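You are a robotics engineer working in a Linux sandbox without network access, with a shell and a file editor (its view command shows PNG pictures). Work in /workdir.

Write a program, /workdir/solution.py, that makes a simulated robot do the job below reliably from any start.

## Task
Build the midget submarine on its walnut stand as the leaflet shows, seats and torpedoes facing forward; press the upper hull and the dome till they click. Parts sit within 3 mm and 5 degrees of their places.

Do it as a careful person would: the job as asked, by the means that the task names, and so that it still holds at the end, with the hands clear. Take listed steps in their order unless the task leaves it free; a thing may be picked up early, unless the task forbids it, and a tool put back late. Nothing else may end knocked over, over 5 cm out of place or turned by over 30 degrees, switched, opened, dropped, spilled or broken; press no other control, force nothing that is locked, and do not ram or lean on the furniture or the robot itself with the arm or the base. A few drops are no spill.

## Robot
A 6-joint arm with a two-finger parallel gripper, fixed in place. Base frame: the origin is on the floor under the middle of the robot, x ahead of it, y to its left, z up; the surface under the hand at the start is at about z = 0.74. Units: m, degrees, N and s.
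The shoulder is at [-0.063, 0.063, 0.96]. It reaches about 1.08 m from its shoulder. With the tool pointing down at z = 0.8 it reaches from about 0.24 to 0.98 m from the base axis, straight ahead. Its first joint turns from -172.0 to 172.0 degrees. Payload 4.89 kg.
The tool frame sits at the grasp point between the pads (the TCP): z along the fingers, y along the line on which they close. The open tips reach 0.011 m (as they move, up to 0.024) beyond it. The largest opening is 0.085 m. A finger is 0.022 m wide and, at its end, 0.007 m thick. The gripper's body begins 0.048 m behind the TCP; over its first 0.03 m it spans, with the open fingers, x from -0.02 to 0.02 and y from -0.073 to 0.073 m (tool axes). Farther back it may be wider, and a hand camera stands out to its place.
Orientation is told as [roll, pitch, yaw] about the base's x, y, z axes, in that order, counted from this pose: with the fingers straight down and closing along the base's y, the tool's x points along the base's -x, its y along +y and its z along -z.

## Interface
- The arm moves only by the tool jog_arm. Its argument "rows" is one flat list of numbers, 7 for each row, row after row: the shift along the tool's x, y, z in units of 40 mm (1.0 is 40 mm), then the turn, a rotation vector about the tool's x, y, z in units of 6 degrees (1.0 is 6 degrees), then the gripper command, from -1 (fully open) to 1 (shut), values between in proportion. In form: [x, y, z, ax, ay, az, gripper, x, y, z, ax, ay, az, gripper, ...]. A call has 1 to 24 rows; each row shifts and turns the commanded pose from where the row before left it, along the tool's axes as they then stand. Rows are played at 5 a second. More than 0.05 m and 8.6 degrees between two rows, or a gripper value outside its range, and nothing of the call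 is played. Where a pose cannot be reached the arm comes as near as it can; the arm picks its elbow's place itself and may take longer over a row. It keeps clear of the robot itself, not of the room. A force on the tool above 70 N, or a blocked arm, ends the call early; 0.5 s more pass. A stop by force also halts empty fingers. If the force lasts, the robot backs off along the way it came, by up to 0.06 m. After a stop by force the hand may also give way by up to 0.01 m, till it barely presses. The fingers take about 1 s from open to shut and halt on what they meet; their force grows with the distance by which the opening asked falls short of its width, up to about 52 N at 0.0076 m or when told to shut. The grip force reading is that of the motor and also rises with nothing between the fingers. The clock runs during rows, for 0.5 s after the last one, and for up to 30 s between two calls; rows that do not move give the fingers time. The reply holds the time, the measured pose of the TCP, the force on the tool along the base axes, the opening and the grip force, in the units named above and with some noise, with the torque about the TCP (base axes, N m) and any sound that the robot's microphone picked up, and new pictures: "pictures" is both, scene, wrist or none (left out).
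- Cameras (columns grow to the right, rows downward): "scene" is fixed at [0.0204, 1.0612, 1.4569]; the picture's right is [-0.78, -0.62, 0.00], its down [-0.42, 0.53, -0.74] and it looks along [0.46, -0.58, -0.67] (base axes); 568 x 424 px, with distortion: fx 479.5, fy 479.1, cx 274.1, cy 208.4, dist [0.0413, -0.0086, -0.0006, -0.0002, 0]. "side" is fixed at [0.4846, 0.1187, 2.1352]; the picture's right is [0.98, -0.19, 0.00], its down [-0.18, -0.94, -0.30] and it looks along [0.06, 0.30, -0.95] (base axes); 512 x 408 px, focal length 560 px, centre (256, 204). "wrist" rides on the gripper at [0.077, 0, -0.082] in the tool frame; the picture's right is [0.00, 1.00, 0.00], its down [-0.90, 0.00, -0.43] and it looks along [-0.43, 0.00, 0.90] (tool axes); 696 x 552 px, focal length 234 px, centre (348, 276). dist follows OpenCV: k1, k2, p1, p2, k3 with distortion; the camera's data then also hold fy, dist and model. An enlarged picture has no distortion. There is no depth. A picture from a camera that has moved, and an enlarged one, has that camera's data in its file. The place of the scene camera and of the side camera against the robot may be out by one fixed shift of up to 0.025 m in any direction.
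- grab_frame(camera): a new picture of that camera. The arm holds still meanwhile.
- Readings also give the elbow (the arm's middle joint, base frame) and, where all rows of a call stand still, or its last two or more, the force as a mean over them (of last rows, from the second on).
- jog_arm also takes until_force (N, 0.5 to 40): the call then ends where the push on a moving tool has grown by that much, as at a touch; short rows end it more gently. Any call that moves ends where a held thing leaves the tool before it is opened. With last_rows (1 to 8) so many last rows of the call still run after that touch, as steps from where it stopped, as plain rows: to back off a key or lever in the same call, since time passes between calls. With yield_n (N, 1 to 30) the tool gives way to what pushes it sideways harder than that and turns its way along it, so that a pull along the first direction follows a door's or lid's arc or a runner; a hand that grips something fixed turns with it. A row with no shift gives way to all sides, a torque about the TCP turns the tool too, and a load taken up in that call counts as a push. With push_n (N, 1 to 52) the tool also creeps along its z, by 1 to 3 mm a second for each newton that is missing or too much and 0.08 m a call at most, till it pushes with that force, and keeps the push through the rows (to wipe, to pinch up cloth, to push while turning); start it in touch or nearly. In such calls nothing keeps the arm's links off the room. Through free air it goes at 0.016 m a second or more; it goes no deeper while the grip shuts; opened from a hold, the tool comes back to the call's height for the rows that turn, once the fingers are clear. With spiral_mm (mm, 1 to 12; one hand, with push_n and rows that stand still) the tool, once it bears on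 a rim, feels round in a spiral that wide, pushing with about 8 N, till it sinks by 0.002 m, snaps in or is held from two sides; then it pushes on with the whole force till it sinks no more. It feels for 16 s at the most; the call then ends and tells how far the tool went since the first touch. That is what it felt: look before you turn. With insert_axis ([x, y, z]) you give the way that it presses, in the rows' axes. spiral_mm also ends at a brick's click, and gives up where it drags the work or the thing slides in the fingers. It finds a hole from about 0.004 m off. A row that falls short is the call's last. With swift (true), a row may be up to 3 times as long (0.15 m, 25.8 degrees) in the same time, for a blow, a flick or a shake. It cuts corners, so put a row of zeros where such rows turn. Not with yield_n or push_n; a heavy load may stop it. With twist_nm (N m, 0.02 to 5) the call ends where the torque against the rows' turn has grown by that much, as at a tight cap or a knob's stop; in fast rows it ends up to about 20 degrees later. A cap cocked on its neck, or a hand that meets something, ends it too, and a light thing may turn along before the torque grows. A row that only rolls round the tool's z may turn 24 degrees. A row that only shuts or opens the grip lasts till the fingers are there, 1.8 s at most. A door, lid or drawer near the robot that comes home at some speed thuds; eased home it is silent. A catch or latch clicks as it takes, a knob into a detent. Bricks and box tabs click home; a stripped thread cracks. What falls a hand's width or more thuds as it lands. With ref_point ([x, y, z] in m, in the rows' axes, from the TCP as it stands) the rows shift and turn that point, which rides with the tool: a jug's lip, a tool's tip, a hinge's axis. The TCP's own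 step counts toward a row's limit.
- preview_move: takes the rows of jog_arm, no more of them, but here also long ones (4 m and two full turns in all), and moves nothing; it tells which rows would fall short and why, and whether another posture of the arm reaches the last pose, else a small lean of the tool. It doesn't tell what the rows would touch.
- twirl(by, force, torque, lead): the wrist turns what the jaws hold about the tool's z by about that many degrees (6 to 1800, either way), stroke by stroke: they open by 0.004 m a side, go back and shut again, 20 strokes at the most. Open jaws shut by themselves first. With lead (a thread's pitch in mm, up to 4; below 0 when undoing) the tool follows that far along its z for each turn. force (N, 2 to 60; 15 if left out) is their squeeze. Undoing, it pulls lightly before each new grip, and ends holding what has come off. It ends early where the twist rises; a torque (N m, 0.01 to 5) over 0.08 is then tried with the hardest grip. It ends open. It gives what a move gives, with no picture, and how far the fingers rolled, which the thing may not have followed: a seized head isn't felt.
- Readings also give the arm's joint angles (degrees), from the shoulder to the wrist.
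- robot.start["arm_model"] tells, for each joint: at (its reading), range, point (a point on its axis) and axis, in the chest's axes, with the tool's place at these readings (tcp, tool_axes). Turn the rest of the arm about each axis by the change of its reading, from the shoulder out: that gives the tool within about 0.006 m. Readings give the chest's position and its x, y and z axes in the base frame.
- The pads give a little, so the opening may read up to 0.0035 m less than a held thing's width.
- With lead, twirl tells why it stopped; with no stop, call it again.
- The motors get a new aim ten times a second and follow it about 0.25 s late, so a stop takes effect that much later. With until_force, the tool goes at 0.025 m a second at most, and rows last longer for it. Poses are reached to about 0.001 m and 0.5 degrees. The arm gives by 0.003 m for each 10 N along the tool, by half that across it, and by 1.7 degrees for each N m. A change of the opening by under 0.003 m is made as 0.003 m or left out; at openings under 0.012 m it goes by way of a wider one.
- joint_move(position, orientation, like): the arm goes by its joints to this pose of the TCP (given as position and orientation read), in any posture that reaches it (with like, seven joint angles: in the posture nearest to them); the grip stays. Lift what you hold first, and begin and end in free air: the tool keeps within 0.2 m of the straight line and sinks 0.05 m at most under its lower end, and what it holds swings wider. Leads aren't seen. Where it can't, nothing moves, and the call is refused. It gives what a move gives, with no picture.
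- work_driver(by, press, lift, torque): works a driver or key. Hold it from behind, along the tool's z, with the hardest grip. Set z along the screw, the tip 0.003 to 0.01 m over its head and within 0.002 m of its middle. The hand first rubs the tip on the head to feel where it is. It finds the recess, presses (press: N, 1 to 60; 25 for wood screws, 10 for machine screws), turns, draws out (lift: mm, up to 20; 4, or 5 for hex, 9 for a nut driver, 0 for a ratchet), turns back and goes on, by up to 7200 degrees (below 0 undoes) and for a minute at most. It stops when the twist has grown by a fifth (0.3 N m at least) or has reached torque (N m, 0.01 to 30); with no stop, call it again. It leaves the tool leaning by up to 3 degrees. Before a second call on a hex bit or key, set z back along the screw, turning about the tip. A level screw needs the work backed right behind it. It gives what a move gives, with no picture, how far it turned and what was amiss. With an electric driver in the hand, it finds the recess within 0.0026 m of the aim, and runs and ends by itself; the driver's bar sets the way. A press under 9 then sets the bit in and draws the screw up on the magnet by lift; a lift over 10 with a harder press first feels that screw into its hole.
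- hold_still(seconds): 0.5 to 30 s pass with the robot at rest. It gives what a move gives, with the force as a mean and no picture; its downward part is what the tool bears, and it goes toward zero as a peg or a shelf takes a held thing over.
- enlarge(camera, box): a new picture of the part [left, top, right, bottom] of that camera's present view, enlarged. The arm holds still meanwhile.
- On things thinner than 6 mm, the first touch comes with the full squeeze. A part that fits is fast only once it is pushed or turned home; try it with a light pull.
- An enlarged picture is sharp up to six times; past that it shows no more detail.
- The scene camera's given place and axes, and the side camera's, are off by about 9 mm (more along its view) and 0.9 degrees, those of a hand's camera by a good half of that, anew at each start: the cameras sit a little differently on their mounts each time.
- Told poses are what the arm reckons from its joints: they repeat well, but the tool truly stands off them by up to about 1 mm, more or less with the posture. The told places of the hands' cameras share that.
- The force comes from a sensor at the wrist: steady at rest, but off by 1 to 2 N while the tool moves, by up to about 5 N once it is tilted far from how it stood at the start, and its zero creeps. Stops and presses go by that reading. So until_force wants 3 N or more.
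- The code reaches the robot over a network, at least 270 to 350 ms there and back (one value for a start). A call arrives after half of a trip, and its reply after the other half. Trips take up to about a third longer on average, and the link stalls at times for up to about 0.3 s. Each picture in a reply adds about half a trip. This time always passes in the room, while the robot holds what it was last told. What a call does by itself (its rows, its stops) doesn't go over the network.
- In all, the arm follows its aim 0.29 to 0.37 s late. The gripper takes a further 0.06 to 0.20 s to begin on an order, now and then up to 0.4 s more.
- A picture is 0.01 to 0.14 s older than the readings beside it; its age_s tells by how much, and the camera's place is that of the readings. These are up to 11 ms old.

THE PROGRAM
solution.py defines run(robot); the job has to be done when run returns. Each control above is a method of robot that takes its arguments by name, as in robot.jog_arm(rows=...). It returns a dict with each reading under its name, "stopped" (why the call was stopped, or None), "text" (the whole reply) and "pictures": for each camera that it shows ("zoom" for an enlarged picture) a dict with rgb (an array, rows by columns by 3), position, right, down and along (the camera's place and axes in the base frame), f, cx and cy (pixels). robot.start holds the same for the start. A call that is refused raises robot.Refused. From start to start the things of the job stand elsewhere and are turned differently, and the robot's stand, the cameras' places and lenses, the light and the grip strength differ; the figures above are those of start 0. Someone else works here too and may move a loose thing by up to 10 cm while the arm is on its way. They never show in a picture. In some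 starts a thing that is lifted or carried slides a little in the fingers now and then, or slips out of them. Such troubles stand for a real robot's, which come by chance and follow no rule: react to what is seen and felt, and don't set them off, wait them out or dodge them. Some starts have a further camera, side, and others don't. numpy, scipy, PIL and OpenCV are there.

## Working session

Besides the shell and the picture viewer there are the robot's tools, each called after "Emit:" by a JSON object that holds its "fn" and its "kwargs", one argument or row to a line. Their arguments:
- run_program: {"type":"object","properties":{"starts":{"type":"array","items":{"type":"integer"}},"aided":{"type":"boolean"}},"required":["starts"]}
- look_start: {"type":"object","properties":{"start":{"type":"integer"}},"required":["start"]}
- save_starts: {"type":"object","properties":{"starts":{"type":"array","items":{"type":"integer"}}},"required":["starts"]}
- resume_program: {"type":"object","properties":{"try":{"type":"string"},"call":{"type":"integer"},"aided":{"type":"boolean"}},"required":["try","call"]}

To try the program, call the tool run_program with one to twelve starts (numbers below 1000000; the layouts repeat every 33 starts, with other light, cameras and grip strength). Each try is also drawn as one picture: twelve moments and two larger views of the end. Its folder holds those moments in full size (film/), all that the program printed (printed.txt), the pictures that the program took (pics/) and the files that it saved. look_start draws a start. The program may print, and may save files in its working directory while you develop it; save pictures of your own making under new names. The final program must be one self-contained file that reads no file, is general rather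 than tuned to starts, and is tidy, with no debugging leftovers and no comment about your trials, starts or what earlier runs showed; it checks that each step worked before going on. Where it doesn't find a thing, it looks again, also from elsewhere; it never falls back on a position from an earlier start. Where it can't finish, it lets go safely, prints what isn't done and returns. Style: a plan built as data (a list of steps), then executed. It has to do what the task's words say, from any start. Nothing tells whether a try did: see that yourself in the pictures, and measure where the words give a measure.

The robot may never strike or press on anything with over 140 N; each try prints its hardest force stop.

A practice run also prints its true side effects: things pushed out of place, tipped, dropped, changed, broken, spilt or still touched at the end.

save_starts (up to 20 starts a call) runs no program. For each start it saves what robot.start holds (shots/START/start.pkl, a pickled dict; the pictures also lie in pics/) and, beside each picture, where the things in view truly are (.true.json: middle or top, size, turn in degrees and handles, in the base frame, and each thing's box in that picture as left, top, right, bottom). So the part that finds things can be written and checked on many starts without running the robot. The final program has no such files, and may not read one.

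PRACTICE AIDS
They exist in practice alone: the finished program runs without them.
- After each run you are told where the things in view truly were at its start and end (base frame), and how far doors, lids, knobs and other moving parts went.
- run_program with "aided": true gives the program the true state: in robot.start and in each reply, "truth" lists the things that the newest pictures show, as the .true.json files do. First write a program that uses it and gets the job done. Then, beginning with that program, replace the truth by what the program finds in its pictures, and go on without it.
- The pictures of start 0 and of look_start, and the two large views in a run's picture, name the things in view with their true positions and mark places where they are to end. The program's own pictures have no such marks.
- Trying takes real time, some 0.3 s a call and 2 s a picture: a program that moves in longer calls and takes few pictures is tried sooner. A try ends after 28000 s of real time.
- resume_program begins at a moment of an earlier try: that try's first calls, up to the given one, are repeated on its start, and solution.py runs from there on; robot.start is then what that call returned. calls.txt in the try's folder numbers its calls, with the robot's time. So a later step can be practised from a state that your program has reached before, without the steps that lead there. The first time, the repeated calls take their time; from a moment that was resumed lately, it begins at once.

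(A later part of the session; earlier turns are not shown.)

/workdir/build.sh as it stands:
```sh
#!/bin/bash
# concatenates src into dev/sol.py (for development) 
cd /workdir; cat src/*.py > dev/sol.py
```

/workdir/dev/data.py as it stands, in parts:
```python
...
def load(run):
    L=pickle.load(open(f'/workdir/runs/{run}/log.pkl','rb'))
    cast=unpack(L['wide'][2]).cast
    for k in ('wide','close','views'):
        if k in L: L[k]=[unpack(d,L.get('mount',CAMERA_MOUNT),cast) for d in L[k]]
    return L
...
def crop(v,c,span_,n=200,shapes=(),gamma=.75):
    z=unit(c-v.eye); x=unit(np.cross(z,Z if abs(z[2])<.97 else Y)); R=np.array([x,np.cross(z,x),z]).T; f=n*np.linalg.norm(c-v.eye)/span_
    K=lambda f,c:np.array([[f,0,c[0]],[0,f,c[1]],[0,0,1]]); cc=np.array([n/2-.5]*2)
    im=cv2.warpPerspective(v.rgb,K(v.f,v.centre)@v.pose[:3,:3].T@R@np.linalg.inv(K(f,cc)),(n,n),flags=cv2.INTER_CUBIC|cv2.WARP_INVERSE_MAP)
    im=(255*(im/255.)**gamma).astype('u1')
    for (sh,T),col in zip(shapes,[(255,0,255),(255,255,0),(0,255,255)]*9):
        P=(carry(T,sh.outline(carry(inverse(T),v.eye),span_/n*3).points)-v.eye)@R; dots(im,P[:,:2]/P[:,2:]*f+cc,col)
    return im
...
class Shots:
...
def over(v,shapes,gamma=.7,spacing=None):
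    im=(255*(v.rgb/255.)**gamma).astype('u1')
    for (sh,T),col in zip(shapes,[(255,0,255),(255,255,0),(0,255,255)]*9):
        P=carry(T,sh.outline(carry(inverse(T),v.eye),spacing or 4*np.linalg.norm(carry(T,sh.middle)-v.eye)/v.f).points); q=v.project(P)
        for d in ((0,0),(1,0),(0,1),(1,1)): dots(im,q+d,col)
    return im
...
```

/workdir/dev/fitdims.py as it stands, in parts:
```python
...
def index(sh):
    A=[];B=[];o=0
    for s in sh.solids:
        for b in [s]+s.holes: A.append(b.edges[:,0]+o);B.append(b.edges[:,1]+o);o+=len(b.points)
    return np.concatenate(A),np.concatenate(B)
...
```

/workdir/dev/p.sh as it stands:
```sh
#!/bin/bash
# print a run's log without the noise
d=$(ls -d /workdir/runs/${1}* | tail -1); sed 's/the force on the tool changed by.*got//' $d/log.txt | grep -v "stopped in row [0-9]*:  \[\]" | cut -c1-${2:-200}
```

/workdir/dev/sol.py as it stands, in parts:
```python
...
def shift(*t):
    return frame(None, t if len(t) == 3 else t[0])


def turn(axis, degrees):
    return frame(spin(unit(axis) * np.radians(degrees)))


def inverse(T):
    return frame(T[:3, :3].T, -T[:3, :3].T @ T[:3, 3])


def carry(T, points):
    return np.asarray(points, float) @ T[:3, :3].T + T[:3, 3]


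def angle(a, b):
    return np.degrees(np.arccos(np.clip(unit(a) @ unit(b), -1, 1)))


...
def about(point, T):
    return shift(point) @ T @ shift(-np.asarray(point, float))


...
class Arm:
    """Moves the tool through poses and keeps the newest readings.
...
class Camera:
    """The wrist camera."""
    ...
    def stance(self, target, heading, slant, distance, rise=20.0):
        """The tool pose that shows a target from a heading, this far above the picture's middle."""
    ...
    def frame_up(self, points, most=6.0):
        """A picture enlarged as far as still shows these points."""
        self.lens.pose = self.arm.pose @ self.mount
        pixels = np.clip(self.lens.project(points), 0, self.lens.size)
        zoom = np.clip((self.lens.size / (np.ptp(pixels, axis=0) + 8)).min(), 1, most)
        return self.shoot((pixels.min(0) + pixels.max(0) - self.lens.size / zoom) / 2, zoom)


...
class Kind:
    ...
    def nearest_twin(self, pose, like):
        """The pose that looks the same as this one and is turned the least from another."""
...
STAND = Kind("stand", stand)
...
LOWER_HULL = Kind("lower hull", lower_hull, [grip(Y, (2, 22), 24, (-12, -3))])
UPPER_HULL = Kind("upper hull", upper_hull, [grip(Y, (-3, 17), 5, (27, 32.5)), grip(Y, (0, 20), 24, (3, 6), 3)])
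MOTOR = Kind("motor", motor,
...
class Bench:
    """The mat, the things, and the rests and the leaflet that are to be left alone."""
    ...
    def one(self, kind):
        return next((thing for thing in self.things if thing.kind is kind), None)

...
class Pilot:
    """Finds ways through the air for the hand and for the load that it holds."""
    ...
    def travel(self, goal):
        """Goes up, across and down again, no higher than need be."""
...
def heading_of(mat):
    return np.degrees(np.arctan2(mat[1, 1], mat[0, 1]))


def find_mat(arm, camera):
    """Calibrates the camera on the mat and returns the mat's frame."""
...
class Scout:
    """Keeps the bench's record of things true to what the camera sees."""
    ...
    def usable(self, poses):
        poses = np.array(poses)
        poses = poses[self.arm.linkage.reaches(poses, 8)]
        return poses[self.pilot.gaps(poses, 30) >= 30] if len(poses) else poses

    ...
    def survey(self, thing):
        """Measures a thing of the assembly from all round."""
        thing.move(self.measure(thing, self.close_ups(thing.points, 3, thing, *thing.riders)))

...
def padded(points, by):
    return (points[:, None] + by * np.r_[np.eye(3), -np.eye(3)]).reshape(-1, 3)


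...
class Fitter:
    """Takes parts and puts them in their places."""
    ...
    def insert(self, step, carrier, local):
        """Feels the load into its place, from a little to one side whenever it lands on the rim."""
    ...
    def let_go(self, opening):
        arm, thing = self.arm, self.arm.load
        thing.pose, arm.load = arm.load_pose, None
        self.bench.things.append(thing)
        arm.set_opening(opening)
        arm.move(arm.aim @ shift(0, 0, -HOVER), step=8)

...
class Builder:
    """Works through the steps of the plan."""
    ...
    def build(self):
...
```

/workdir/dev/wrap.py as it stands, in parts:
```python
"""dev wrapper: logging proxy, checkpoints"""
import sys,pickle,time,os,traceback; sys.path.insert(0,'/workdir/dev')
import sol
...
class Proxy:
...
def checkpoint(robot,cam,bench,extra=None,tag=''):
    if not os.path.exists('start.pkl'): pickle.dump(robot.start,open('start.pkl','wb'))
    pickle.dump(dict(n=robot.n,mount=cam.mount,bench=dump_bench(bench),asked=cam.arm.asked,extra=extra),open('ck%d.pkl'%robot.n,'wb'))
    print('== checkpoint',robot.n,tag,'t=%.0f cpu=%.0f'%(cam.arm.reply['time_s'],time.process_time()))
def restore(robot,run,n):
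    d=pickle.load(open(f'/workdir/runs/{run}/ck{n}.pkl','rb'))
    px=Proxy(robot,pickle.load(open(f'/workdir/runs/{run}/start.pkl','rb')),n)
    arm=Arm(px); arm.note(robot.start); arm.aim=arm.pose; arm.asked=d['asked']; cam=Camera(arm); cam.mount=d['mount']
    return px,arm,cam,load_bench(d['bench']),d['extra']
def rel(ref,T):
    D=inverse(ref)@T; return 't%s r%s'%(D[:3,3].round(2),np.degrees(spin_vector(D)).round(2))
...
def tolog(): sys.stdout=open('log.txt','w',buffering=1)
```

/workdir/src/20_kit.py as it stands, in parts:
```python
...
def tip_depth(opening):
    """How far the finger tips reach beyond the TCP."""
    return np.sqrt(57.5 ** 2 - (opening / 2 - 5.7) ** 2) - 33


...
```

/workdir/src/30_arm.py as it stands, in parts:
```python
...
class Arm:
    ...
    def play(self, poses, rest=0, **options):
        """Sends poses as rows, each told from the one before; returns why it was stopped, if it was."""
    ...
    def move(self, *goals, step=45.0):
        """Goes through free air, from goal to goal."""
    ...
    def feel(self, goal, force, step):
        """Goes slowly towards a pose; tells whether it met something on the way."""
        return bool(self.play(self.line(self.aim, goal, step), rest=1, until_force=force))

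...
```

```bash
cd /workdir && cat > dev/v1.py <<'E'
from data import *
S=Shots('021')
print(sorted(S.meta))
F=S.fits
ims=[]
for f in F:
    if f['name']=='measure' and f['kind']=='lower hull' and f['views'][-1] in (233,311):
        st=[p for n,p in f['bench'] if n=='stand'][0]
        for n in f['views']:
            ims.append(over(S[n],[],0.7))
im=np.vstack([np.hstack(ims[:2]),np.hstack(ims[2:4])])
cv2.imwrite('/tmp/a.png',im[...,::-1])
E
cd dev && python v1.py
```

```text
[62, 64, 67, 73, 74, 92, 94, 96, 98, 100, 107, 109, 111, 113, 114, 116, 117, 119, 120, 122, 123, 125, 126, 128, 129, 131, 132, 134, 135, 137, 138, 140, 141, 143, 145, 147, 149, 151, 153, 158, 160, 162, 164, 165, 167, 168, 170, 171, 173, 174, 176, 177, 179, 180, 182, 183, 185, 186, 188, 189, 191, 192, 194, 196, 198, 200, 202, 204, 209, 210, 231, 233, 235, 237, 239, 241, 242, 244, 245, 247, 248, 250, 251, 253, 254, 256, 257, 259, 260, 262, 263, 265, 266, 268, 269, 271, 273, 275, 277, 279, 281, 286, 287, 309, 311]
```

View /tmp/a.png

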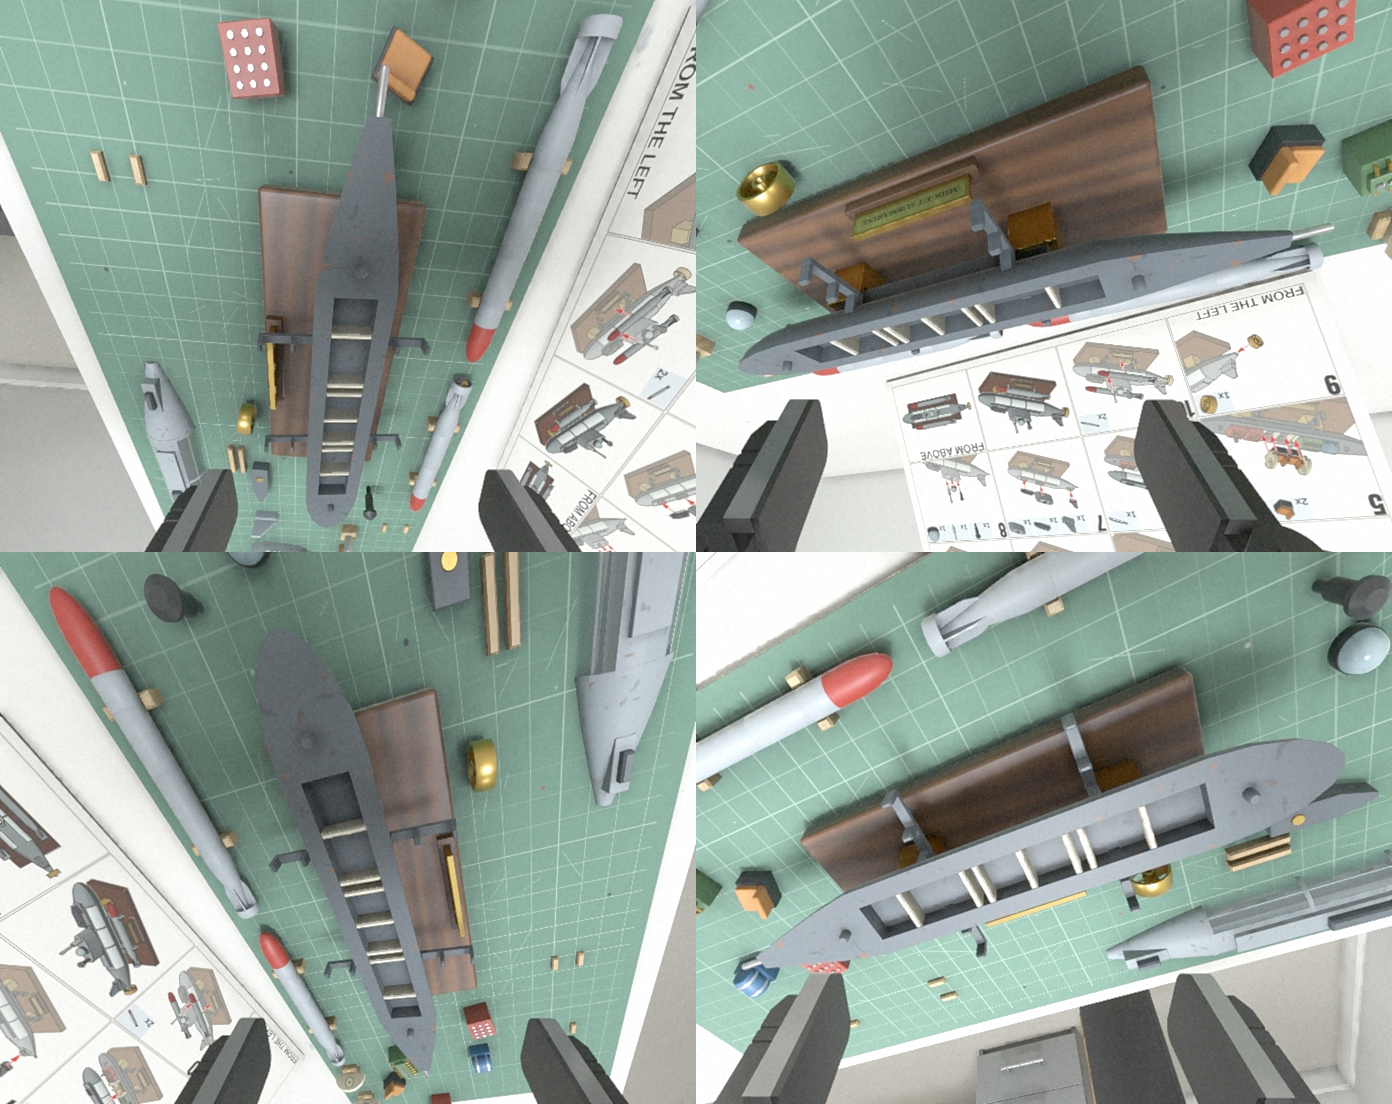

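```bash
cd /workdir && cat > dev/v1.py <<'E'
from data import *
S=Shots('021')
F=S.fits
ims=[]
for f in F:
    if f['name']=='measure' and f['kind']=='lower hull' and f['views'][-1] in (233,311):
        st=[p for n,p in f['bench'] if n=='stand'][0]
        for n in f['views']:
            ims.append(crop(S[n],carry(st,(-40,5,43)),90,340))
            ims.append(crop(S[n],carry(st,(60,25,43)),90,340))
im=np.vstack([np.hstack(ims[:4]),np.hstack(ims[4:8])])
cv2.imwrite('/tmp/a.png',im[...,::-1])
E
cd dev && python v1.py
```

```text
(no output)
```

View /tmp/a.png

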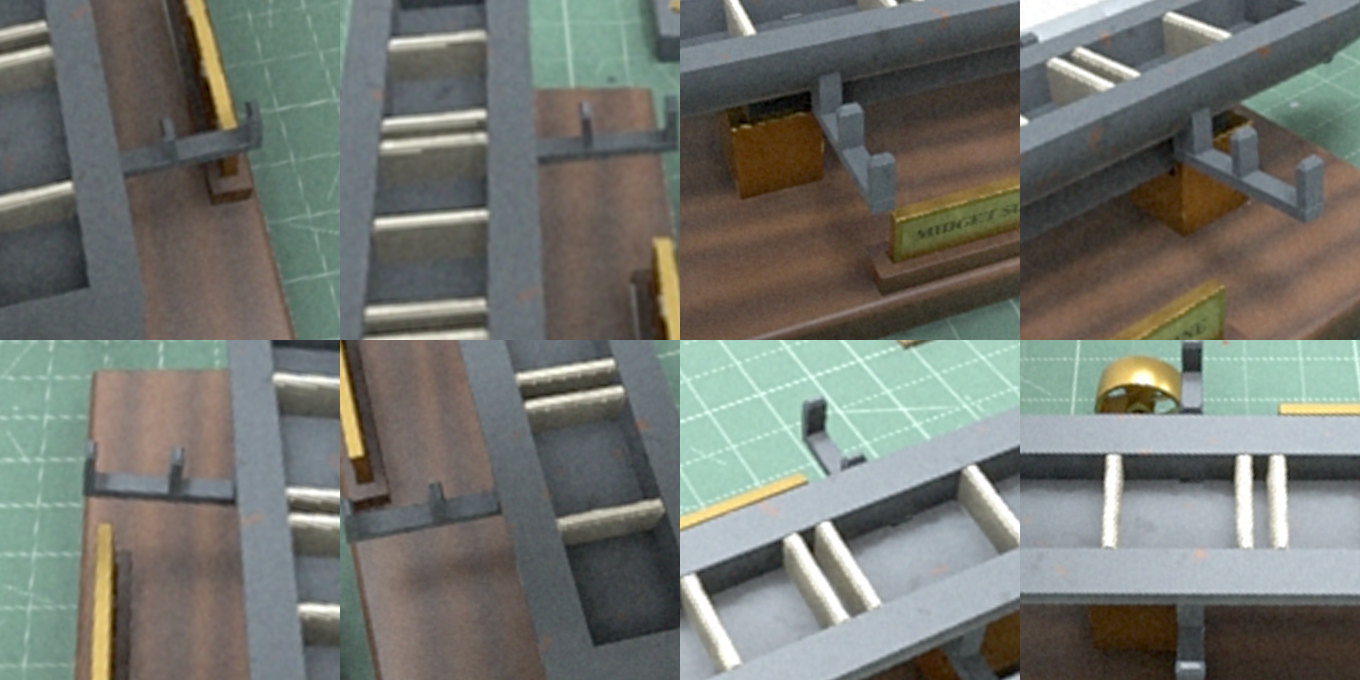

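```bash
cd /workdir && cat > solution.py <<'E'
import sys; sys.path.insert(0,'/workdir/dev')
from wrap import *
RUN,CALL='021_start9',94
MAXF={'upper hull':48,'dome':30}
class B(Builder):
    def check(s,step,part,carrier):
        try: Builder.check(s,step,part,carrier)
        finally: g=carrier.pose@shift(step.place); print('  RESULT',step.label,rel(g,step.kind.nearest_twin(part.pose,g)))
        if step.label=='lower hull':
            for x,heading in ((-40,-55),(-40,-20),(60,20),(60,55)):
                t=carry(part.pose,(x,-14,-25))
                poses=s.scout.usable([s.scout.camera.stance(t,heading_of(part.pose)+heading,sl,d,r) for sl in (72,66,60) for d in (170,200) for r in (-10,0,-20,-30)])
                if len(poses):
                    s.scout.pilot.travel(poses[0]); s.scout.camera.frame_up(padded(t[None],25)); print('   look',s.arm.robot.n)
        checkpoint(s.arm.robot,s.scout.camera,s.bench,{k:s.bench.things.index(t) for k,t in s.done.items()},step.label)
class F(Fitter):
    def take(s,thing,plan):
        print(thing.kind.name,'final %d cost %.1f w %.1f open %d/%d tilt %d>%d'%(plan.final,plan.cost,plan.width,plan.opening,plan.release,angle((plan.source@plan.hold)[:3,2],-Z),angle((plan.goal@plan.hold)[:3,2],-Z)),'tip',carry(plan.hold,(0,0,tip_depth(plan.width))),'axis',plan.hold[:3,1].round())
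        Fitter.take(s,thing,plan)
    def press(s,step,tool,way):
        arm=s.arm; goal=tool@inverse(arm.hold); where=lambda:rel(goal,arm.load_pose)
        print('  in',where())
        if not Fitter.press(s,step,tool,way): return False
        f0=arm.force; out=[]
        left=lambda:(tool[:3,3]-arm.pose[:3,3])@way
        if step.label=='lower hull':
            base=shift(way*3)@arm.aim; side=goal[:3,1]
            for d in (0,-1,-2,-3,-2,-1,0,1,2,3,2,1,0):
                arm.play([shift(side*d)@base],2); print('   wiggle',d,where(),(goal[:3,:3].T@(arm.force-f0)).round(1))
                if left()<1: break
            arm.play([shift(way*1)@arm.pose],2); print('   relax',where(),(goal[:3,:3].T@(arm.force-f0)).round(1))
            arm.feel(shift(way*6)@tool,5,1); print('  again',where())
            return True
        for k in range(22):
            arm.play([shift(way*2)@arm.aim],2); d=left(); f=-(arm.force-f0)@way; out.append('%.1f:%.0f'%(d,f))
            if f>MAXF.get(step.label,10) or d<-3: break
        print('  push',' '.join(out),where()); out=[]; n=0
        for k in range(14):
            arm.play([shift(-way*(max(f/3,1)))@arm.aim],2); d=left(); f=-(arm.force-f0)@way; out.append('%.1f:%.0f'%(d,f)); n+=f<1.5
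            if f<-3 or n>2: break
        print('  pull',' '.join(out))
        arm.feel(shift(way*6)@tool,5,1); print('  again',where())
        return True
def run(robot):
    tolog(); done=None
    if RUN: robot,arm,cam,bench,done=restore(robot,RUN,CALL); scout=Scout(cam,Pilot(arm,bench)); scout.n_stock=1
    else: robot=Proxy(robot); arm=Arm(robot); cam=Camera(arm); bench=Bench(find_mat(arm,cam)); scout=Scout(cam,Pilot(arm,bench))
    b=B(scout); b.fitter=F(scout); b.surveyed=bool(RUN); b.done={k:bench.things[i] for k,i in (done or {}).items()}
    sol.TRIES_PER_STEP=4
    try: b.build()
    except Exception: traceback.print_exc(file=sys.stdout)
E
./build.sh
```

```text
(no output)
```

Emit:
{"fn": "resume_program", "kwargs": {
  "try": "021_start9",
  "call": 94
}}

```text
start 9: the program ran to its end; ended at 605 s after 243 calls; force stops 0; side effects: none; picture: runs/022_start9/film.png
truly, at the start (base frame, m): lower hull middle [0.376, 0.564, 0.77], turned -45.0 degrees; blue electric motor middle [0.4, 0.676, 0.764], turned -134.0 degrees; green diesel engine middle [0.479, 0.726, 0.764], turned 146.0 degrees; cream bulkhead middle [0.518, 0.793, 0.766], turned -45.0 degrees; crew seat middle [0.5, 0.678, 0.764], turned 112.0 degrees; red battery bank middle [0.449, 0.62, 0.762], turned 144.0 degrees; cream bulkhead middle [0.468, 0.843, 0.766], turned -45.0 degrees; crew seat middle [0.458, 0.783, 0.764], turned -176.0 degrees; red battery bank middle [0.371, 0.795, 0.762], turned 43.0 degrees; conning tower middle [0.827, 0.239, 0.769], turned -141.0 degrees; silver periscope middle [0.85, 0.355, 0.785], turned -45.0 degrees; black air mast middle [0.791, 0.436, 0.772], turned 35.0 degrees; bow casing middle [0.696, 0.346, 0.756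], turned -47.0 degrees; tail fin middle [0.752, 0.293, 0.767], turned 44.0 degrees; ring propeller middle [0.613, 0.421, 0.764], turned 41.0 degrees; red-nosed torpedo middle [0.619, 0.692, 0.765], turned -45.0 degrees
truly, at the end (base frame, m): lower hull middle [0.612, 0.539, 0.809], turned -45.0 degrees; blue electric motor middle [0.4, 0.676, 0.764], turned -134.0 degrees; green diesel engine middle [0.479, 0.726, 0.764], turned 146.0 degrees; cream bulkhead middle [0.518, 0.793, 0.766], turned -45.0 degrees; crew seat middle [0.5, 0.678, 0.764], turned 112.0 degrees; red battery bank middle [0.449, 0.62, 0.762], turned 144.0 degrees; cream bulkhead middle [0.468, 0.843, 0.766], turned -45.0 degrees; crew seat middle [0.457, 0.783, 0.764], turned -176.0 degrees; red battery bank middle [0.371, 0.795, 0.762], turned 43.0 degrees; conning tower middle [0.827, 0.238, 0.769], turned -141.0 degrees; silver periscope middle [0.85, 0.355, 0.785], turned -45.0 degrees; black air mast middle [0.79, 0.435, 0.772], turned 35.0 degrees; bow casing middle [0.696, 0.346, 0.756], turned -47.0 degrees; tail fin middle [0.752, 0.293, 0.767], turned 44.0 degrees; ring propeller middle [0.613, 0.421, 0.764], turned 41.0 degrees; red-nosed torpedo middle [0.619, 0.692, 0.765], turned -45.0 degrees
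```

```bash
cd /workdir; dev/p.sh 022 170
```

```text
    measure lower hull #98: t[ 0.01 -0.01  0.01] r[-0.01  0.    0.  ] sup 0.72 len 2532
lower hull final 1 cost 0.0 w 48.0 open 58/54 tilt 0>0 tip [ 12.   0. -13.] axis [ 0. -1.  0.]
    sight lower hull #100: t[-0.08  0.23  0.  ] r[-0.   -0.    0.04] sup 0.69 len 2366
    load #105  t[ 0.01 -0.18  0.02] r[-0.01 -0.14 -0.17] 0.60/2131 | t[ 0.12 -0.05  0.15] r[-0.12 -0.15 -0.31] 0.62/2131 |
    sight stand #106: t[0.08 0.4  0.04] r[-0.   -0.    0.06] sup 0.75 len 644
  in t[-0.88 -0.01  2.55] r[ 0.19 -0.12  0.03]
   wiggle 0 t[-0.81  0.33  2.45] r[ 0.09 -0.12  0.03] [-2.5 -1.1  4. ]
   wiggle -1 t[-0.87  0.03  2.43] r[ 0.59 -0.22  0.13] [-1.4  3.   9.4]
   wiggle -2 t[-0.8  -0.52  2.23] r[ 0.99 -0.22  0.03] [-2.8  2.5 14.1]
   wiggle -3 t[-0.78 -0.52  2.09] r[ 0.39  0.08 -0.07] [-1.8  9.1 18.5]
   wiggle -2 t[-0.58 -3.53 -1.89] r[-0.41  0.18 -0.17] [-0.3  8.2 15.3]
   relax t[-0.58 -3.53 -1.89] r[-0.41  0.18 -0.17] [-0.6  7.6 17.2]
  again t[-0.58 -3.61 -2.09] r[-0.91  0.18 -0.17]
    measure stand #123: t[-0.52 -0.02 -0.06] r[ 0.   -0.   -0.08] sup 0.61 len 1116
    measure lower hull #123: t[0.06 0.02 3.13] r[ 7.4  -0.21  0.12] sup 0.75 len 2486
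  RESULT lower hull t[-0.03 -3.51  1.56] r[ 6.49 -0.04  0.02]
lower hull: it does not sit in its place
    measure stand #165: t[-0.42  0.23 -0.17] r[ 0.   -0.    0.14] sup 0.68 len 988
  stock taken t=308 cpu=16
    measure lower hull #169: t[-0.    0.01 -0.01] r[-0.02  0.   -0.  ] sup 0.73 len 2565
lower hull final 1 cost 0.1 w 48.0 open 58/54 tilt 6>0 tip [ 12.   0. -13.] axis [0. 1. 0.]
    sight lower hull #171: t[-0.17  0.17 -0.03] r[-0.    0.    0.01] sup 0.72 len 2219
    load #177  t[ 0.19  0.04 -0.02] r[0.01 0.18 0.14] 0.64/1960 | t[0.19 0.05 0.01] r[0.06 0.2  0.2 ] 0.64/1953 |
    sight stand #178: t[0.11 0.11 0.  ] r[ 0.   -0.   -0.18] sup 0.82 len 364
  in t[-0.05 -0.23  3.07] r[-0.29  0.07 -0.05]
   wiggle 0 t[-0.12 -0.18  3.07] r[-0.29  0.07  0.05] [-0.4 -0.2  5.5]
   wiggle -1 t[-0.05 -0.22  3.07] r[-0.09  0.07  0.05] [-1.3  0.7 10.8]
   wiggle -2 t[-0.11 -1.13  2.47] r[ 0.71  0.07 -0.05] [-0.1  2.  15.4]
   wiggle -3 t[-0.11 -1.31  2.47] r[0.61 0.07 0.05] [-1.6  7.4 19.2]
   wiggle -2 t[ 0.28 -3.79 -1.78] r[-1.39 -0.12 -0.05] [-1.1  4.3 15. ]
   relax t[ 0.29 -3.79 -1.8 ] r[-1.39 -0.22 -0.05] [ 0.1  2.  18.4]
  again t[ 0.43 -3.79 -1.8 ] r[-1.39 -0.22 -0.05]
    measure stand #193: t[ 0.22 -0.25 -0.27] r[0.   0.   0.04] sup 0.63 len 913
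    measure lower hull #193: t[0.14 0.09 2.97] r[7.79 0.26 0.21] sup 0.73 len 2381
  RESULT lower hull t[ 0.36 -3.38  1.28] r[6.4  0.03 0.13]
lower hull: it does not sit in its place
    measure stand #235: t[-0.16 -0.13 -0.08] r[ 0.   -0.    0.17] sup 0.66 len 1009
  stock taken t=427 cpu=27
    measure lower hull #239: t[-0.    0.   -0.01] r[ 0. -0. -0.] sup 0.72 len 2511
lower hull final 1 cost 0.1 w 48.0 open 58/54 tilt 6>0 tip [ 12.   0. -13.] axis [ 0. -1.  0.]
    sight lower hull #241: t[-0.24  0.    0.01] r[-0.   -0.   -0.01] sup 0.68 len 2362
    load #247  t[ 0.02 -0.08  0.01] r[-0.01 -0.06 -0.06] 0.63/2124 | t[-0.01 -0.04 -0.04] r[-0.08 -0.07 -0.1 ] 0.64/2128 |
    sight stand #248: t[-0.09 -0.08  0.  ] r[-0.   -0.   -0.05] sup 0.87 len 644
  in t[-0.34 -0.12  3.08] r[ 0.09 -0.03 -0.01]
   wiggle 0 t[-0.18  0.01  2.96] r[-0.01 -0.13 -0.01] [-0.3 -1.   5.2]
   wiggle -1 t[-0.03 -0.1   2.94] r[ 0.19 -0.23 -0.01] [-1.1  0.7  9.4]
   wiggle -2 t[ 0.03 -0.28  2.96] r[ 0.39 -0.13 -0.01] [ 0.4  3.3 14.8]
   wiggle -3 t[-0.   -1.42  2.3 ] r[ 1.29  0.07 -0.02] [ 0.9  7.5 18.3]
   wiggle -2 t[-0.29 -3.67 -1.6 ] r[-0.61  0.07 -0.11] [ 1.6  5.2 15.3]
   relax t[-0.3  -3.67 -1.58] r[-0.61  0.17 -0.11] [ 1.1  5.6 17.4]
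  again t[-0.37 -3.66 -1.68] r[-1.01  0.17 -0.11]
    measure stand #267: t[-0.08 -0.05 -0.03] r[ 0.   -0.   -0.14] sup 0.61 len 1107
    measure lower hull #267: t[-0.32  0.01  3.4 ] r[ 7.51 -0.25  0.01] sup 0.75 len 2490
  RESULT lower hull t[-0.69 -3.55  1.67] r[ 6.5  -0.08  0.03]
lower hull: it does not sit in its place
    measure stand #309: t[ 0.03 -0.1  -0.01] r[ 0.   -0.    0.13] sup 0.68 len 1026
  stock taken t=548 cpu=39
    measure lower hull #313: t[-0.  0. -0.] r[-0.  0. -0.] sup 0.73 len 2612
lower hull final 1 cost 0.0 w 48.0 open 58/54 tilt 6>0 tip [ 12.   0. -13.] axis [0. 1. 0.]
    sight lower hull #316: t[0.51 0.11 0.02] r[-0.   -0.01 -0.07] sup 0.71 len 2219
    load #321  t[0.57 0.11 0.01] r[0.01 0.15 0.09] 0.66/1925 | t[0.13 0.1  0.62] r[-0.    0.19  0.13] 0.65/1928 |
    sight stand #322: t[0.12 0.1  0.  ] r[ 0.   -0.   -0.26] sup 0.87 len 357
  in t[ 0.12 -0.03  2.25] r[0.11 0.09 0.11]
   wiggle 0 t[0.14 0.09 2.13] r[ 0.11 -0.01  0.21] [ 0.4 -0.9  5.5]
   wiggle -1 t[ 0.14 -0.02  2.13] r[ 0.31 -0.01  0.21] [0.6 1.1 9.1]
   wiggle -2 t[ 0.32 -0.99  1.97] r[0.61 0.19 0.01] [-0.4  1.8 13.2]
   wiggle -3 t[ 0.25 -1.16  1.87] r[0.91 0.19 0.01] [ 0.8  5.1 18.7]
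   wiggle -2 t[ 0.14 -3.68 -2.15] r[-0.49  0.09  0.21] [-0.2  3.1 15.2]
   relax t[ 0.14 -3.68 -2.25] r[-0.49  0.09  0.21] [-1.5  3.9 17.1]
  again t[ 0.14 -3.71 -2.25] r[-0.69  0.09  0.21]
    measure stand #337: t[ 0.11 -0.12 -0.13] r[0.   0.   0.13] sup 0.64 len 911
    measure lower hull #337: t[-0.26  0.03  3.64] r[ 7.05 -0.04  0.05] sup 0.73 len 2394
  RESULT lower hull t[-0.14 -3.51  1.51] r[6.35 0.06 0.12]
lower hull: it does not sit in its place
```

```bash
cd /workdir && cat > solution.py <<'E'
import sys; sys.path.insert(0,'/workdir/dev')
from wrap import *
RUN,CALL='021_start9',94
class Done(Exception): pass
class F(Fitter):
    def press(s,step,tool,way):
        arm=s.arm; goal=tool@inverse(arm.hold); where=lambda:rel(goal,arm.load_pose)
        f0=arm.force; F=lambda:(goal[:3,:3].T@(arm.force-f0)).round(1)
        left=lambda:(tool[:3,3]-arm.pose[:3,3])@way
        print('  in',where())
        if not Fitter.press(s,step,tool,way): return False
        pivot=carry(goal,(10,0,-28))
        for side,deg,mode in ((1,2,'push'),(-1,2,'push'),(1,2,'plain'),(-1,2,'plain'),(1,0,'push'),(-1,2.5,'light'),(1,2.5,'light')):
            print('trial',side,deg,mode)
            y=goal[:3,1]*side
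            tilted=about(pivot,turn(goal[:3,0],side*deg))@tool
            arm.move(shift(-way*5)@tool,step=3); print('   up',where(),F())
            arm.move(shift(-way*5-y*1.2)@tilted,step=3); print('   aside',where(),F())
            arm.feel(shift(way*3-y*1.2)@tilted,3,1); print('   touch',where(),F())
            if left()<1: continue
            if mode=='push':
                arm.play([shift(y*d)@arm.aim for d in np.arange(.25,3.1,.25)],3,push_n=3); print('   slid',where(),F())
            elif mode=='plain':
                arm.play([shift(way*1.5)@arm.aim],2); print('   push',where(),F())
                for k in range(4):
                    arm.play([shift(y*1)@arm.aim],2); print('   slid',where(),F())
            else:
                arm.play([shift(y*d)@arm.aim for d in np.arange(.5,2.6,.5)],2); print('   slid',where(),F())
            arm.feel(shift(way*6)@arm.aim,4,1); print('   down',where(),F())
            if left()<1.2:
                arm.play([about(pivot,turn(goal[:3,0],-side*deg))@arm.aim],2); print('   level',where(),F())
                arm.feel(shift(way*6)@arm.aim,6,1); print('   down',where(),F())
        s.let_go(54); raise Done
def run(robot):
    tolog(); done=None
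    robot,arm,cam,bench,done=restore(robot,RUN,CALL); scout=Scout(cam,Pilot(arm,bench)); scout.n_stock=1
    b=Builder(scout); b.fitter=F(scout); b.surveyed=bool(RUN); b.done={k:bench.things[i] for k,i in (done or {}).items()}
    sol.TRIES_PER_STEP=4
    try: b.build()
    except Done:
        part=bench.one(LOWER_HULL); scout.survey(part); st=bench.one(STAND); scout.survey(st); print(rel(st.pose@shift(0,40,71.2),part.pose))
        for x,heading in ((-40,-55),(-40,-20),(60,20),(60,55),(-40,55),(60,-55)):
            t=carry(part.pose,(x,-14,-25))
            poses=scout.usable([scout.camera.stance(t,heading_of(part.pose)+heading,sl,d,r) for sl in (72,66,60) for d in (170,200) for r in (-10,0,-20,-30)])
            if len(poses):
                scout.pilot.travel(poses[0]); scout.camera.frame_up(padded(t[None],25)); print('   look',arm.robot.n)
        checkpoint(robot,cam,bench,done)
    except Exception: traceback.print_exc(file=sys.stdout)
E
./build.sh
```

```text
(no output)
```

Emit:
{"fn": "resume_program", "kwargs": {
  "try": "021_start9",
  "call": 94
}}

```text
start 9: the program ran to its end; ended at 349 s after 84 calls; force stops 0; side effects: none; picture: runs/023_start9/film.png
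truly, at the start (base frame, m): lower hull middle [0.376, 0.564, 0.77], turned -45.0 degrees; blue electric motor middle [0.4, 0.676, 0.764], turned -134.0 degrees; green diesel engine middle [0.479, 0.726, 0.764], turned 146.0 degrees; cream bulkhead middle [0.518, 0.793, 0.766], turned -45.0 degrees; crew seat middle [0.5, 0.678, 0.764], turned 112.0 degrees; red battery bank middle [0.449, 0.62, 0.762], turned 144.0 degrees; cream bulkhead middle [0.468, 0.843, 0.766], turned -45.0 degrees; crew seat middle [0.458, 0.783, 0.764], turned -176.0 degrees; red battery bank middle [0.371, 0.795, 0.762], turned 43.0 degrees; conning tower middle [0.827, 0.239, 0.769], turned -141.0 degrees; silver periscope middle [0.85, 0.355, 0.785], turned -45.0 degrees; black air mast middle [0.791, 0.436, 0.772], turned 35.0 degrees; bow casing middle [0.696, 0.346, 0.756], turned -47.0 degrees; tail fin middle [0.752, 0.293, 0.767], turned 44.0 degrees; ring propeller middle [0.613, 0.421, 0.764], turned 41.0 degrees; red-nosed torpedo middle [0.619, 0.692, 0.765], turned -45.0 degrees
truly, at the end (base frame, m): lower hull middle [0.614, 0.54, 0.81], turned -45.0 degrees; blue electric motor middle [0.4, 0.676, 0.764], turned -134.0 degrees; green diesel engine middle [0.479, 0.726, 0.764], turned 146.0 degrees; cream bulkhead middle [0.518, 0.793, 0.766], turned -45.0 degrees; crew seat middle [0.5, 0.678, 0.764], turned 112.0 degrees; red battery bank middle [0.449, 0.62, 0.762], turned 144.0 degrees; cream bulkhead middle [0.468, 0.843, 0.766], turned -45.0 degrees; crew seat middle [0.458, 0.783, 0.764], turned -176.0 degrees; red battery bank middle [0.371, 0.795, 0.762], turned 43.0 degrees; conning tower middle [0.827, 0.238, 0.769], turned -141.0 degrees; silver periscope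 middle [0.85, 0.355, 0.785], turned -45.0 degrees; black air mast middle [0.791, 0.436, 0.772], turned 35.0 degrees; bow casing middle [0.696, 0.346, 0.756], turned -47.0 degrees; tail fin middle [0.752, 0.293, 0.767], turned 44.0 degrees; ring propeller middle [0.613, 0.421, 0.764], turned 41.0 degrees; red-nosed torpedo middle [0.619, 0.692, 0.765], turned -45.0 degrees
```

```bash
cd /workdir; dev/p.sh 023 170
```

```text
    measure lower hull #98: t[-0.01  0.    0.  ] r[-0.   -0.01 -0.01] sup 0.74 len 2548
    sight lower hull #100: t[-0.05  0.27  0.  ] r[-0. -0.  0.] sup 0.68 len 2373
    load #105  t[ 0.14 -0.09  0.  ] r[-0.02 -0.07 -0.03] 0.64/2138 | t[ 0.   -0.08 -0.18] r[-0.05 -0.08 -0.04] 0.63/2142 |
    sight stand #106: t[-0.02  0.06  0.06] r[-0.   -0.    0.12] sup 0.69 len 588
  in t[-0.48  0.51  2.58] r[-0.02 -0.09 -0.09]
trial 1 2 push
   up t[-0.26  0.38  4.66] r[ 0.08  0.31 -0.09] [-0.4  2.9 -2.1]
   aside t[-0.05 -1.35  5.46] r[ 2.08  0.31 -0.1 ] [-2.5  3.4 -2.3]
   touch t[-0.04 -1.6   4.54] r[ 2.28  0.21 -0.1 ] [-1.6  3.  -3.2]
   slid t[ 0.14 -0.83  2.4 ] r[ 1.68  0.01 -0.2 ] [-2.8 -2.1  1. ]
   down t[ 0.06 -0.89  2.4 ] r[ 1.88  0.01 -0.1 ] [-1.  -0.4 -0.5]
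trial -1 2 push
   up t[-0.29  0.01  5.  ] r[0.08 0.01 0.01] [-2.1 -0.9 -2.6]
   aside t[-0.2   1.42  4.89] r[-2.32 -0.09 -0.09] [-2.3 -2.6 -1.1]
   touch t[-0.    1.71  2.31] r[-2.72  0.01 -0.09] [-1.  -2.5 -2.5]
   slid t[0.14 1.11 2.31] r[-2.02  0.01 -0.09] [-2.5  2.6  0.9]
   down t[0.08 1.18 2.19] r[-2.02 -0.09 -0.09] [-2.   0.4 -0.3]
trial 1 2 plain
   up t[-0.01 -0.26  4.6 ] r[0.18 0.01 0.01] [-1.3  3.3 -1.8]
   aside t[-0.08 -1.56  5.4 ] r[ 2.08  0.01 -0.1 ] [-2.3  4.1 -3.8]
   touch t[ 0.06 -1.68  3.8 ] r[ 2.28  0.01 -0.1 ] [-1.8  3.3 -3.2]
   push t[ 0.13 -1.75  3.6 ] r[ 2.28  0.01 -0.1 ] [-1.6  3.  -1. ]
   slid t[ 0.06 -1.71  2.2 ] r[ 2.08  0.01 -0.1 ] [-1.6  0.  -0.7]
   slid t[ 0.06 -1.71  2.2 ] r[ 2.08  0.01 -0.1 ] [-0.8  0.5 -0.8]
   slid t[ 0.06 -1.31  2.3 ] r[ 1.88  0.01 -0.1 ] [-3.  -1.9  0. ]
   slid t[ 0.06 -1.08  2.4 ] r[ 1.58  0.01 -0.1 ] [-2.8 -4.9  0.4]
   down t[-0.22 -0.83  2.6 ] r[ 1.38  0.01 -0.1 ] [-0.7 -2.4  0. ]
trial -1 2 plain
   up t[-0.    0.83  3.9 ] r[0.18 0.01 0.21] [-2.  -3.7 -2.5]
   aside t[0.2  2.16 4.83] r[-1.72  0.11  0.21] [-1.6 -3.7 -2.7]
   touch t[0.27 2.04 4.03] r[-2.02  0.11  0.21] [-0.1 -2.8 -1.1]
   push t[0.25 2.17 3.55] r[-2.12  0.21  0.21] [-2.5 -4.2 -0.2]
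   slid t[0.25 1.93 3.05] r[-1.82  0.21  0.21] [-0.5 -0.9 -2.6]
   slid t[0.2  2.   3.03] r[-1.82  0.11  0.21] [-0.2 -0.8 -2.6]
   slid t[0.25 1.41 3.85] r[-1.52  0.21  0.21] [-1.2  2.6 -2. ]
   slid t[0.25 1.18 3.94] r[-1.22  0.21  0.21] [-2.1  4.8 -3. ]
   down t[0.19 0.73 3.12] r[-0.92  0.11  0.21] [-1.5  2.8 -2. ]
trial 1 0 push
   up t[0.32 0.07 4.24] r[-0.62  0.21  0.21] [-1.3  3.7 -3.7]
   aside t[ 0.1  -0.52  4.96] r[-0.01 -0.19  0.11] [-0.4  5.5 -2.9]
   touch t[ 0.17 -0.83  4.46] r[ 0.29 -0.19  0.11] [-1.2  4.6 -3.1]
   slid t[0.24 0.42 2.46] r[-0.31 -0.19  0.11] [-0.9 -1.1  1.6]
   down t[0.17 0.36 2.46] r[-0.21 -0.19  0.11] [-0.2  0.5 -0.5]
trial -1 2.5 light
   up t[-0.26 -0.14  4.66] r[-0.22 -0.19 -0.19] [-0.7  0.3 -2.9]
   aside t[0.46 1.35 5.15] r[-2.62  0.21  0.02] [-0.7 -2.1 -2.4]
   touch t[0.25 1.18 4.65] r[-2.52  0.21 -0.08] [-0.8 -0.6 -2.5]
   slid t[0.25 0.64 4.95] r[-2.22  0.21  0.01] [-1.3  2.8 -1.9]
   down t[0.31 0.67 2.86] r[-2.01 -0.19  0.01] [-1.3  0.4 -1.2]
trial 1 2.5 light
   up t[-0.05 -0.17  4.36] r[-0.32  0.31 -0.09] [ 0.6  3.  -3.2]
   aside t[-0.13 -2.09  5.57] r[ 2.48  0.31 -0.  ] [-0.8  3.1 -3.4]
   touch t[ 0.23 -2.16  4.77] r[ 2.48  0.31 -0.  ] [-0.4  0.6 -2.5]
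   slid t[-0.31 -1.39  5.52] r[1.98 0.11 0.  ] [-0.2 -0.9 -2.5]
   down t[-0.36 -1.18  3.3 ] r[1.98 0.01 0.  ] [-0.9 -0.8 -1.3]
    measure lower hull #160: t[-0.2  -0.32 -1.5 ] r[ 0.36 -0.1  -0.04] sup 0.75 len 2416
    measure stand #166: t[ 0.12 -0.18 -0.05] r[ 0.   -0.    0.08] sup 0.66 len 1019
t[-0.62 -1.27  2.32] r[ 2.34 -0.09 -0.12]
   look 168
   look 170
   look 172
   look 174
   look 176
   look 178
== checkpoint 178  t=348 cpu=11
```

```bash
cd /workdir && cat > dev/v1.py <<'E'
from data import *
S=Shots('023')
ims=[over(S[n],[],0.55) for n in (168,170,172,174,176,178)]
ims=[cv2.resize(i,None,fx=.75,fy=.75,interpolation=cv2.INTER_AREA) for i in ims]
im=np.vstack([np.hstack(ims[:3]),np.hstack(ims[3:])])
cv2.imwrite('/tmp/a.png',im[...,::-1])
E
cd dev && python v1.py
```

```text
(no output)
```

View /tmp/a.png

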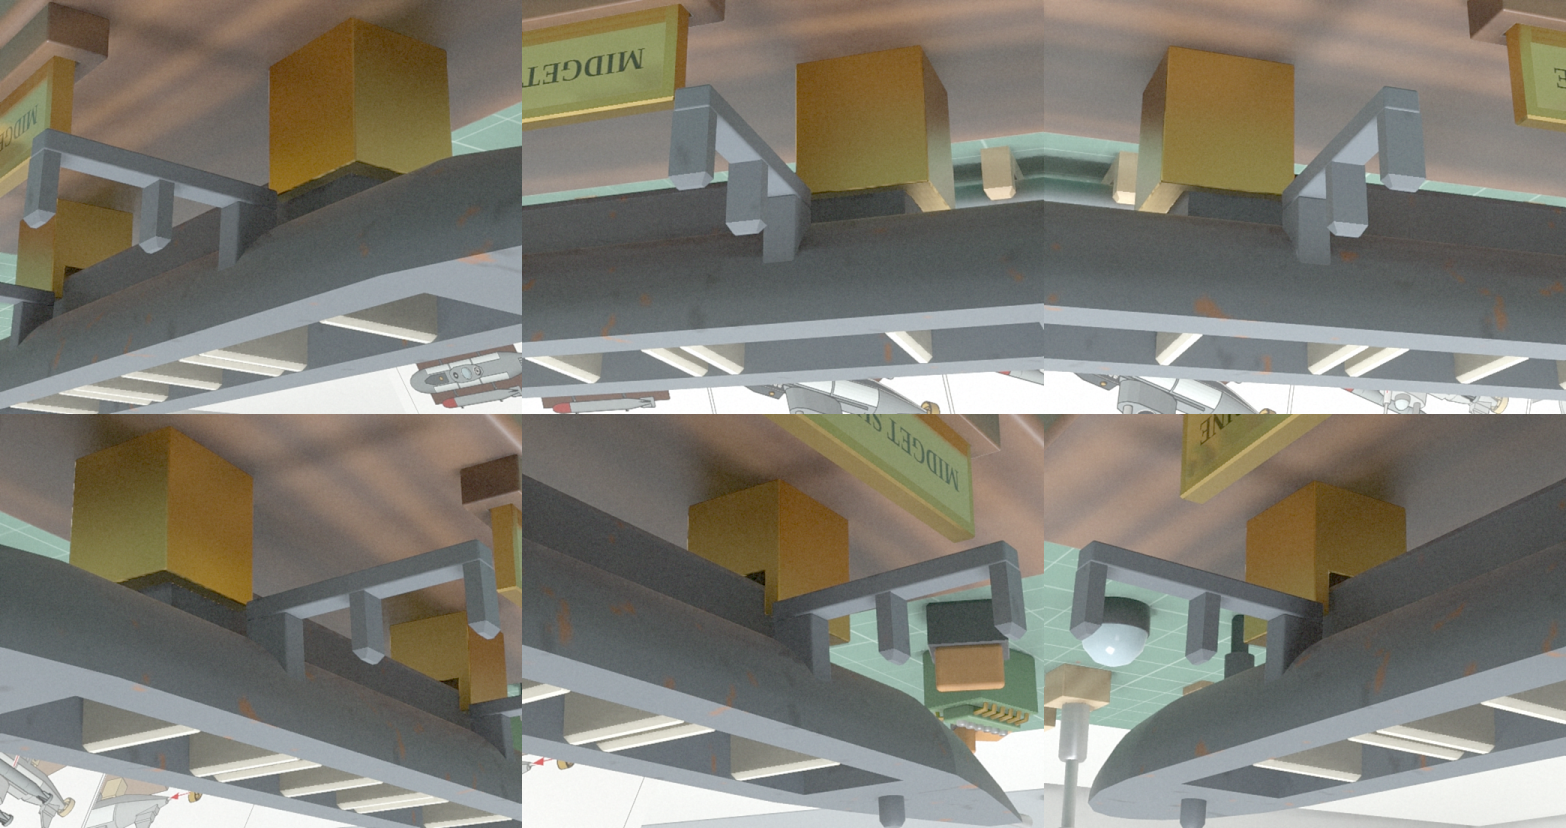

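```bash
cd /workdir && cat dev/dims.py; cat > dev/v1.py <<'E'
from data import *
S=Shots('023')
ck=pickle.load(open('/workdir/runs/023_start9/ck178.pkl','rb'))
P={n:p for n,p,_,_ in ck['bench']['things']}
ims=[]
for n,x in ((168,-41),(170,-41),(176,-39),(172,61),(174,61),(178,59)):
    ims.append(crop(S[n],carry(P['stand'],(x,28,46)),26,420,gamma=.42))
im=np.vstack([np.hstack(ims[:3]),np.hstack(ims[3:])])
cv2.imwrite('/tmp/a.png',im[...,::-1])
E
cd dev && python v1.py; grep -n -i "spiral" ../runs/016_start9/printed.txt | cut -c1-600
```

```text
"""fit model dimensions: groups = [(pose, views, blockers)]"""
from data import *
def allpts(solids): return np.concatenate([b.points for s in solids for b in [s]+s.holes])
def fitdims(builder,p0,groups,fixed=(),reaches=(2.5,1.5,1,.6,.5),poseslack=(3,3,3,3,3,3),sig=1.5,drift=.3,quiet=False):
    names=[n for n in p0 if n not in fixed]; p=dict(p0); poses=[g[0] for g in groups]; nv=sum(len(g[1]) for g in groups); dr=np.zeros((nv,3)); N=len(names); G=len(groups)
    for reach in reaches:
        sh=Shape(builder(**p)); P=allpts(sh.solids); dP=np.array([(allpts(list(builder(**{**p,n:p[n]+.01})))-P)/.01 for n in names]).reshape(N,-1,3)
        a,b=sh.lines[:2]; ia,ib=[np.array([np.linalg.norm(P-q,axis=1).argmin() for q in e]) for e in (a,b)]
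        rows=[]; vi=0
        for gi,(_,views,bl) in enumerate(groups):
            T=poses[gi]; mid=carry(T,sh.middle)
            for v in views:
                o=sh.outline(carry(inverse(T),v.eye),np.clip(sh.radius/60,.5,1.5)); W=carry(T,o.points); seen=v.shows(v.project(W),4)
                seen[seen]=~hidden(W[seen],v.eye,[*v.screens,*bl]); q,al,ac=[x[seen] for x in o]; W=W[seen]
                if len(q)>5:
                    s=np.clip(np.einsum('plk,lk->pl',q[:,None]-a,b-a)/np.sum((b-a)**2,1),0,1); k=np.linalg.norm(a+s[...,None]*(b-a)-q[:,None],axis=2).argmin(1); s=s[np.arange(len(q)),k]
                    J=np.zeros((len(q),N+6*G+3*nv)); J[:,:N]=np.einsum('npk,pk->pn',dP[:,ia[k]]*(1-s)[:,None]+dP[:,ib[k]]*s[:,None],ac)
                    al,ac=al@T[:3,:3].T,ac@T[:3,:3].T; J[:,N+6*gi:N+6*gi+6]=np.c_[ac,np.cross(W-mid,ac)]; J[:,N+6*G+3*vi:N+6*G+3*vi+3]=-ac
                    gr=np.linalg.norm(W-v.eye,axis=1)/v.f; rows.append((J,*edge_offsets(v,W-dr[vi],al,ac,max(reach,1.5*gr.min())),gr))
                vi+=1
        J,off,cl,gr=map(np.concatenate,zip(*rows))
        sl=np.r_[[sig]*N,np.tile(np.r_[poseslack[:3],np.radians(poseslack[3:])],G),[drift]*(3*nv)]; H=np.diag(20/sl**2)
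        gone=np.r_[[p[n]-p0[n] for n in names],np.concatenate([np.r_[carry(T,sh.middle)-carry(g[0],sh.middle),spin_vector(T@inverse(g[0]))] for T,g in zip(poses,groups)]),dr.ravel()]
        x=np.zeros(len(gone)); tol=np.maximum(.35*reach,.6*gr)
        for _ in range(8):
            w=cl/(1+((off-J@x)/tol)**2)**2/(.02+gr**2); A=(J.T*w)@J+H; x=np.linalg.solve(A,(J.T*w)@off-H@gone)
        for i,n in enumerate(names): p[n]+=x[i]
        for gi in range(G): d=x[N+6*gi:N+6*gi+6]; poses[gi]=shift(d[:3])@about(carry(poses[gi],sh.middle),frame(spin(d[3:])))@poses[gi]
        dr+=x[N+6*G:].reshape(-1,3)
    sd=np.sqrt(np.diag(np.linalg.inv(A))*20)
    print(builder.__name__,' '.join('%s=%.2f(%.2f)'%(n,p[n],sd[i]) for i,n in enumerate(names)),'sup %.2f'%np.mean(np.exp(-((off-J@x)/np.maximum(.35,gr))**2)*np.minimum(2*cl,1)),'drift rms',dr.std(0).round(2))
    return p,poses,dr,Shape(builder(**p))
28:   #221 jog_arm t=417.1 {'push_n': 12, 'spiral_mm': 4} 3 [619.3 524.6 830.2] [1.3, 0.8, 130.9] F [0.0, -1.2, 5.2] M [-0.18, -0.08, -0.01] op 0.0477 42.4 | None []
```

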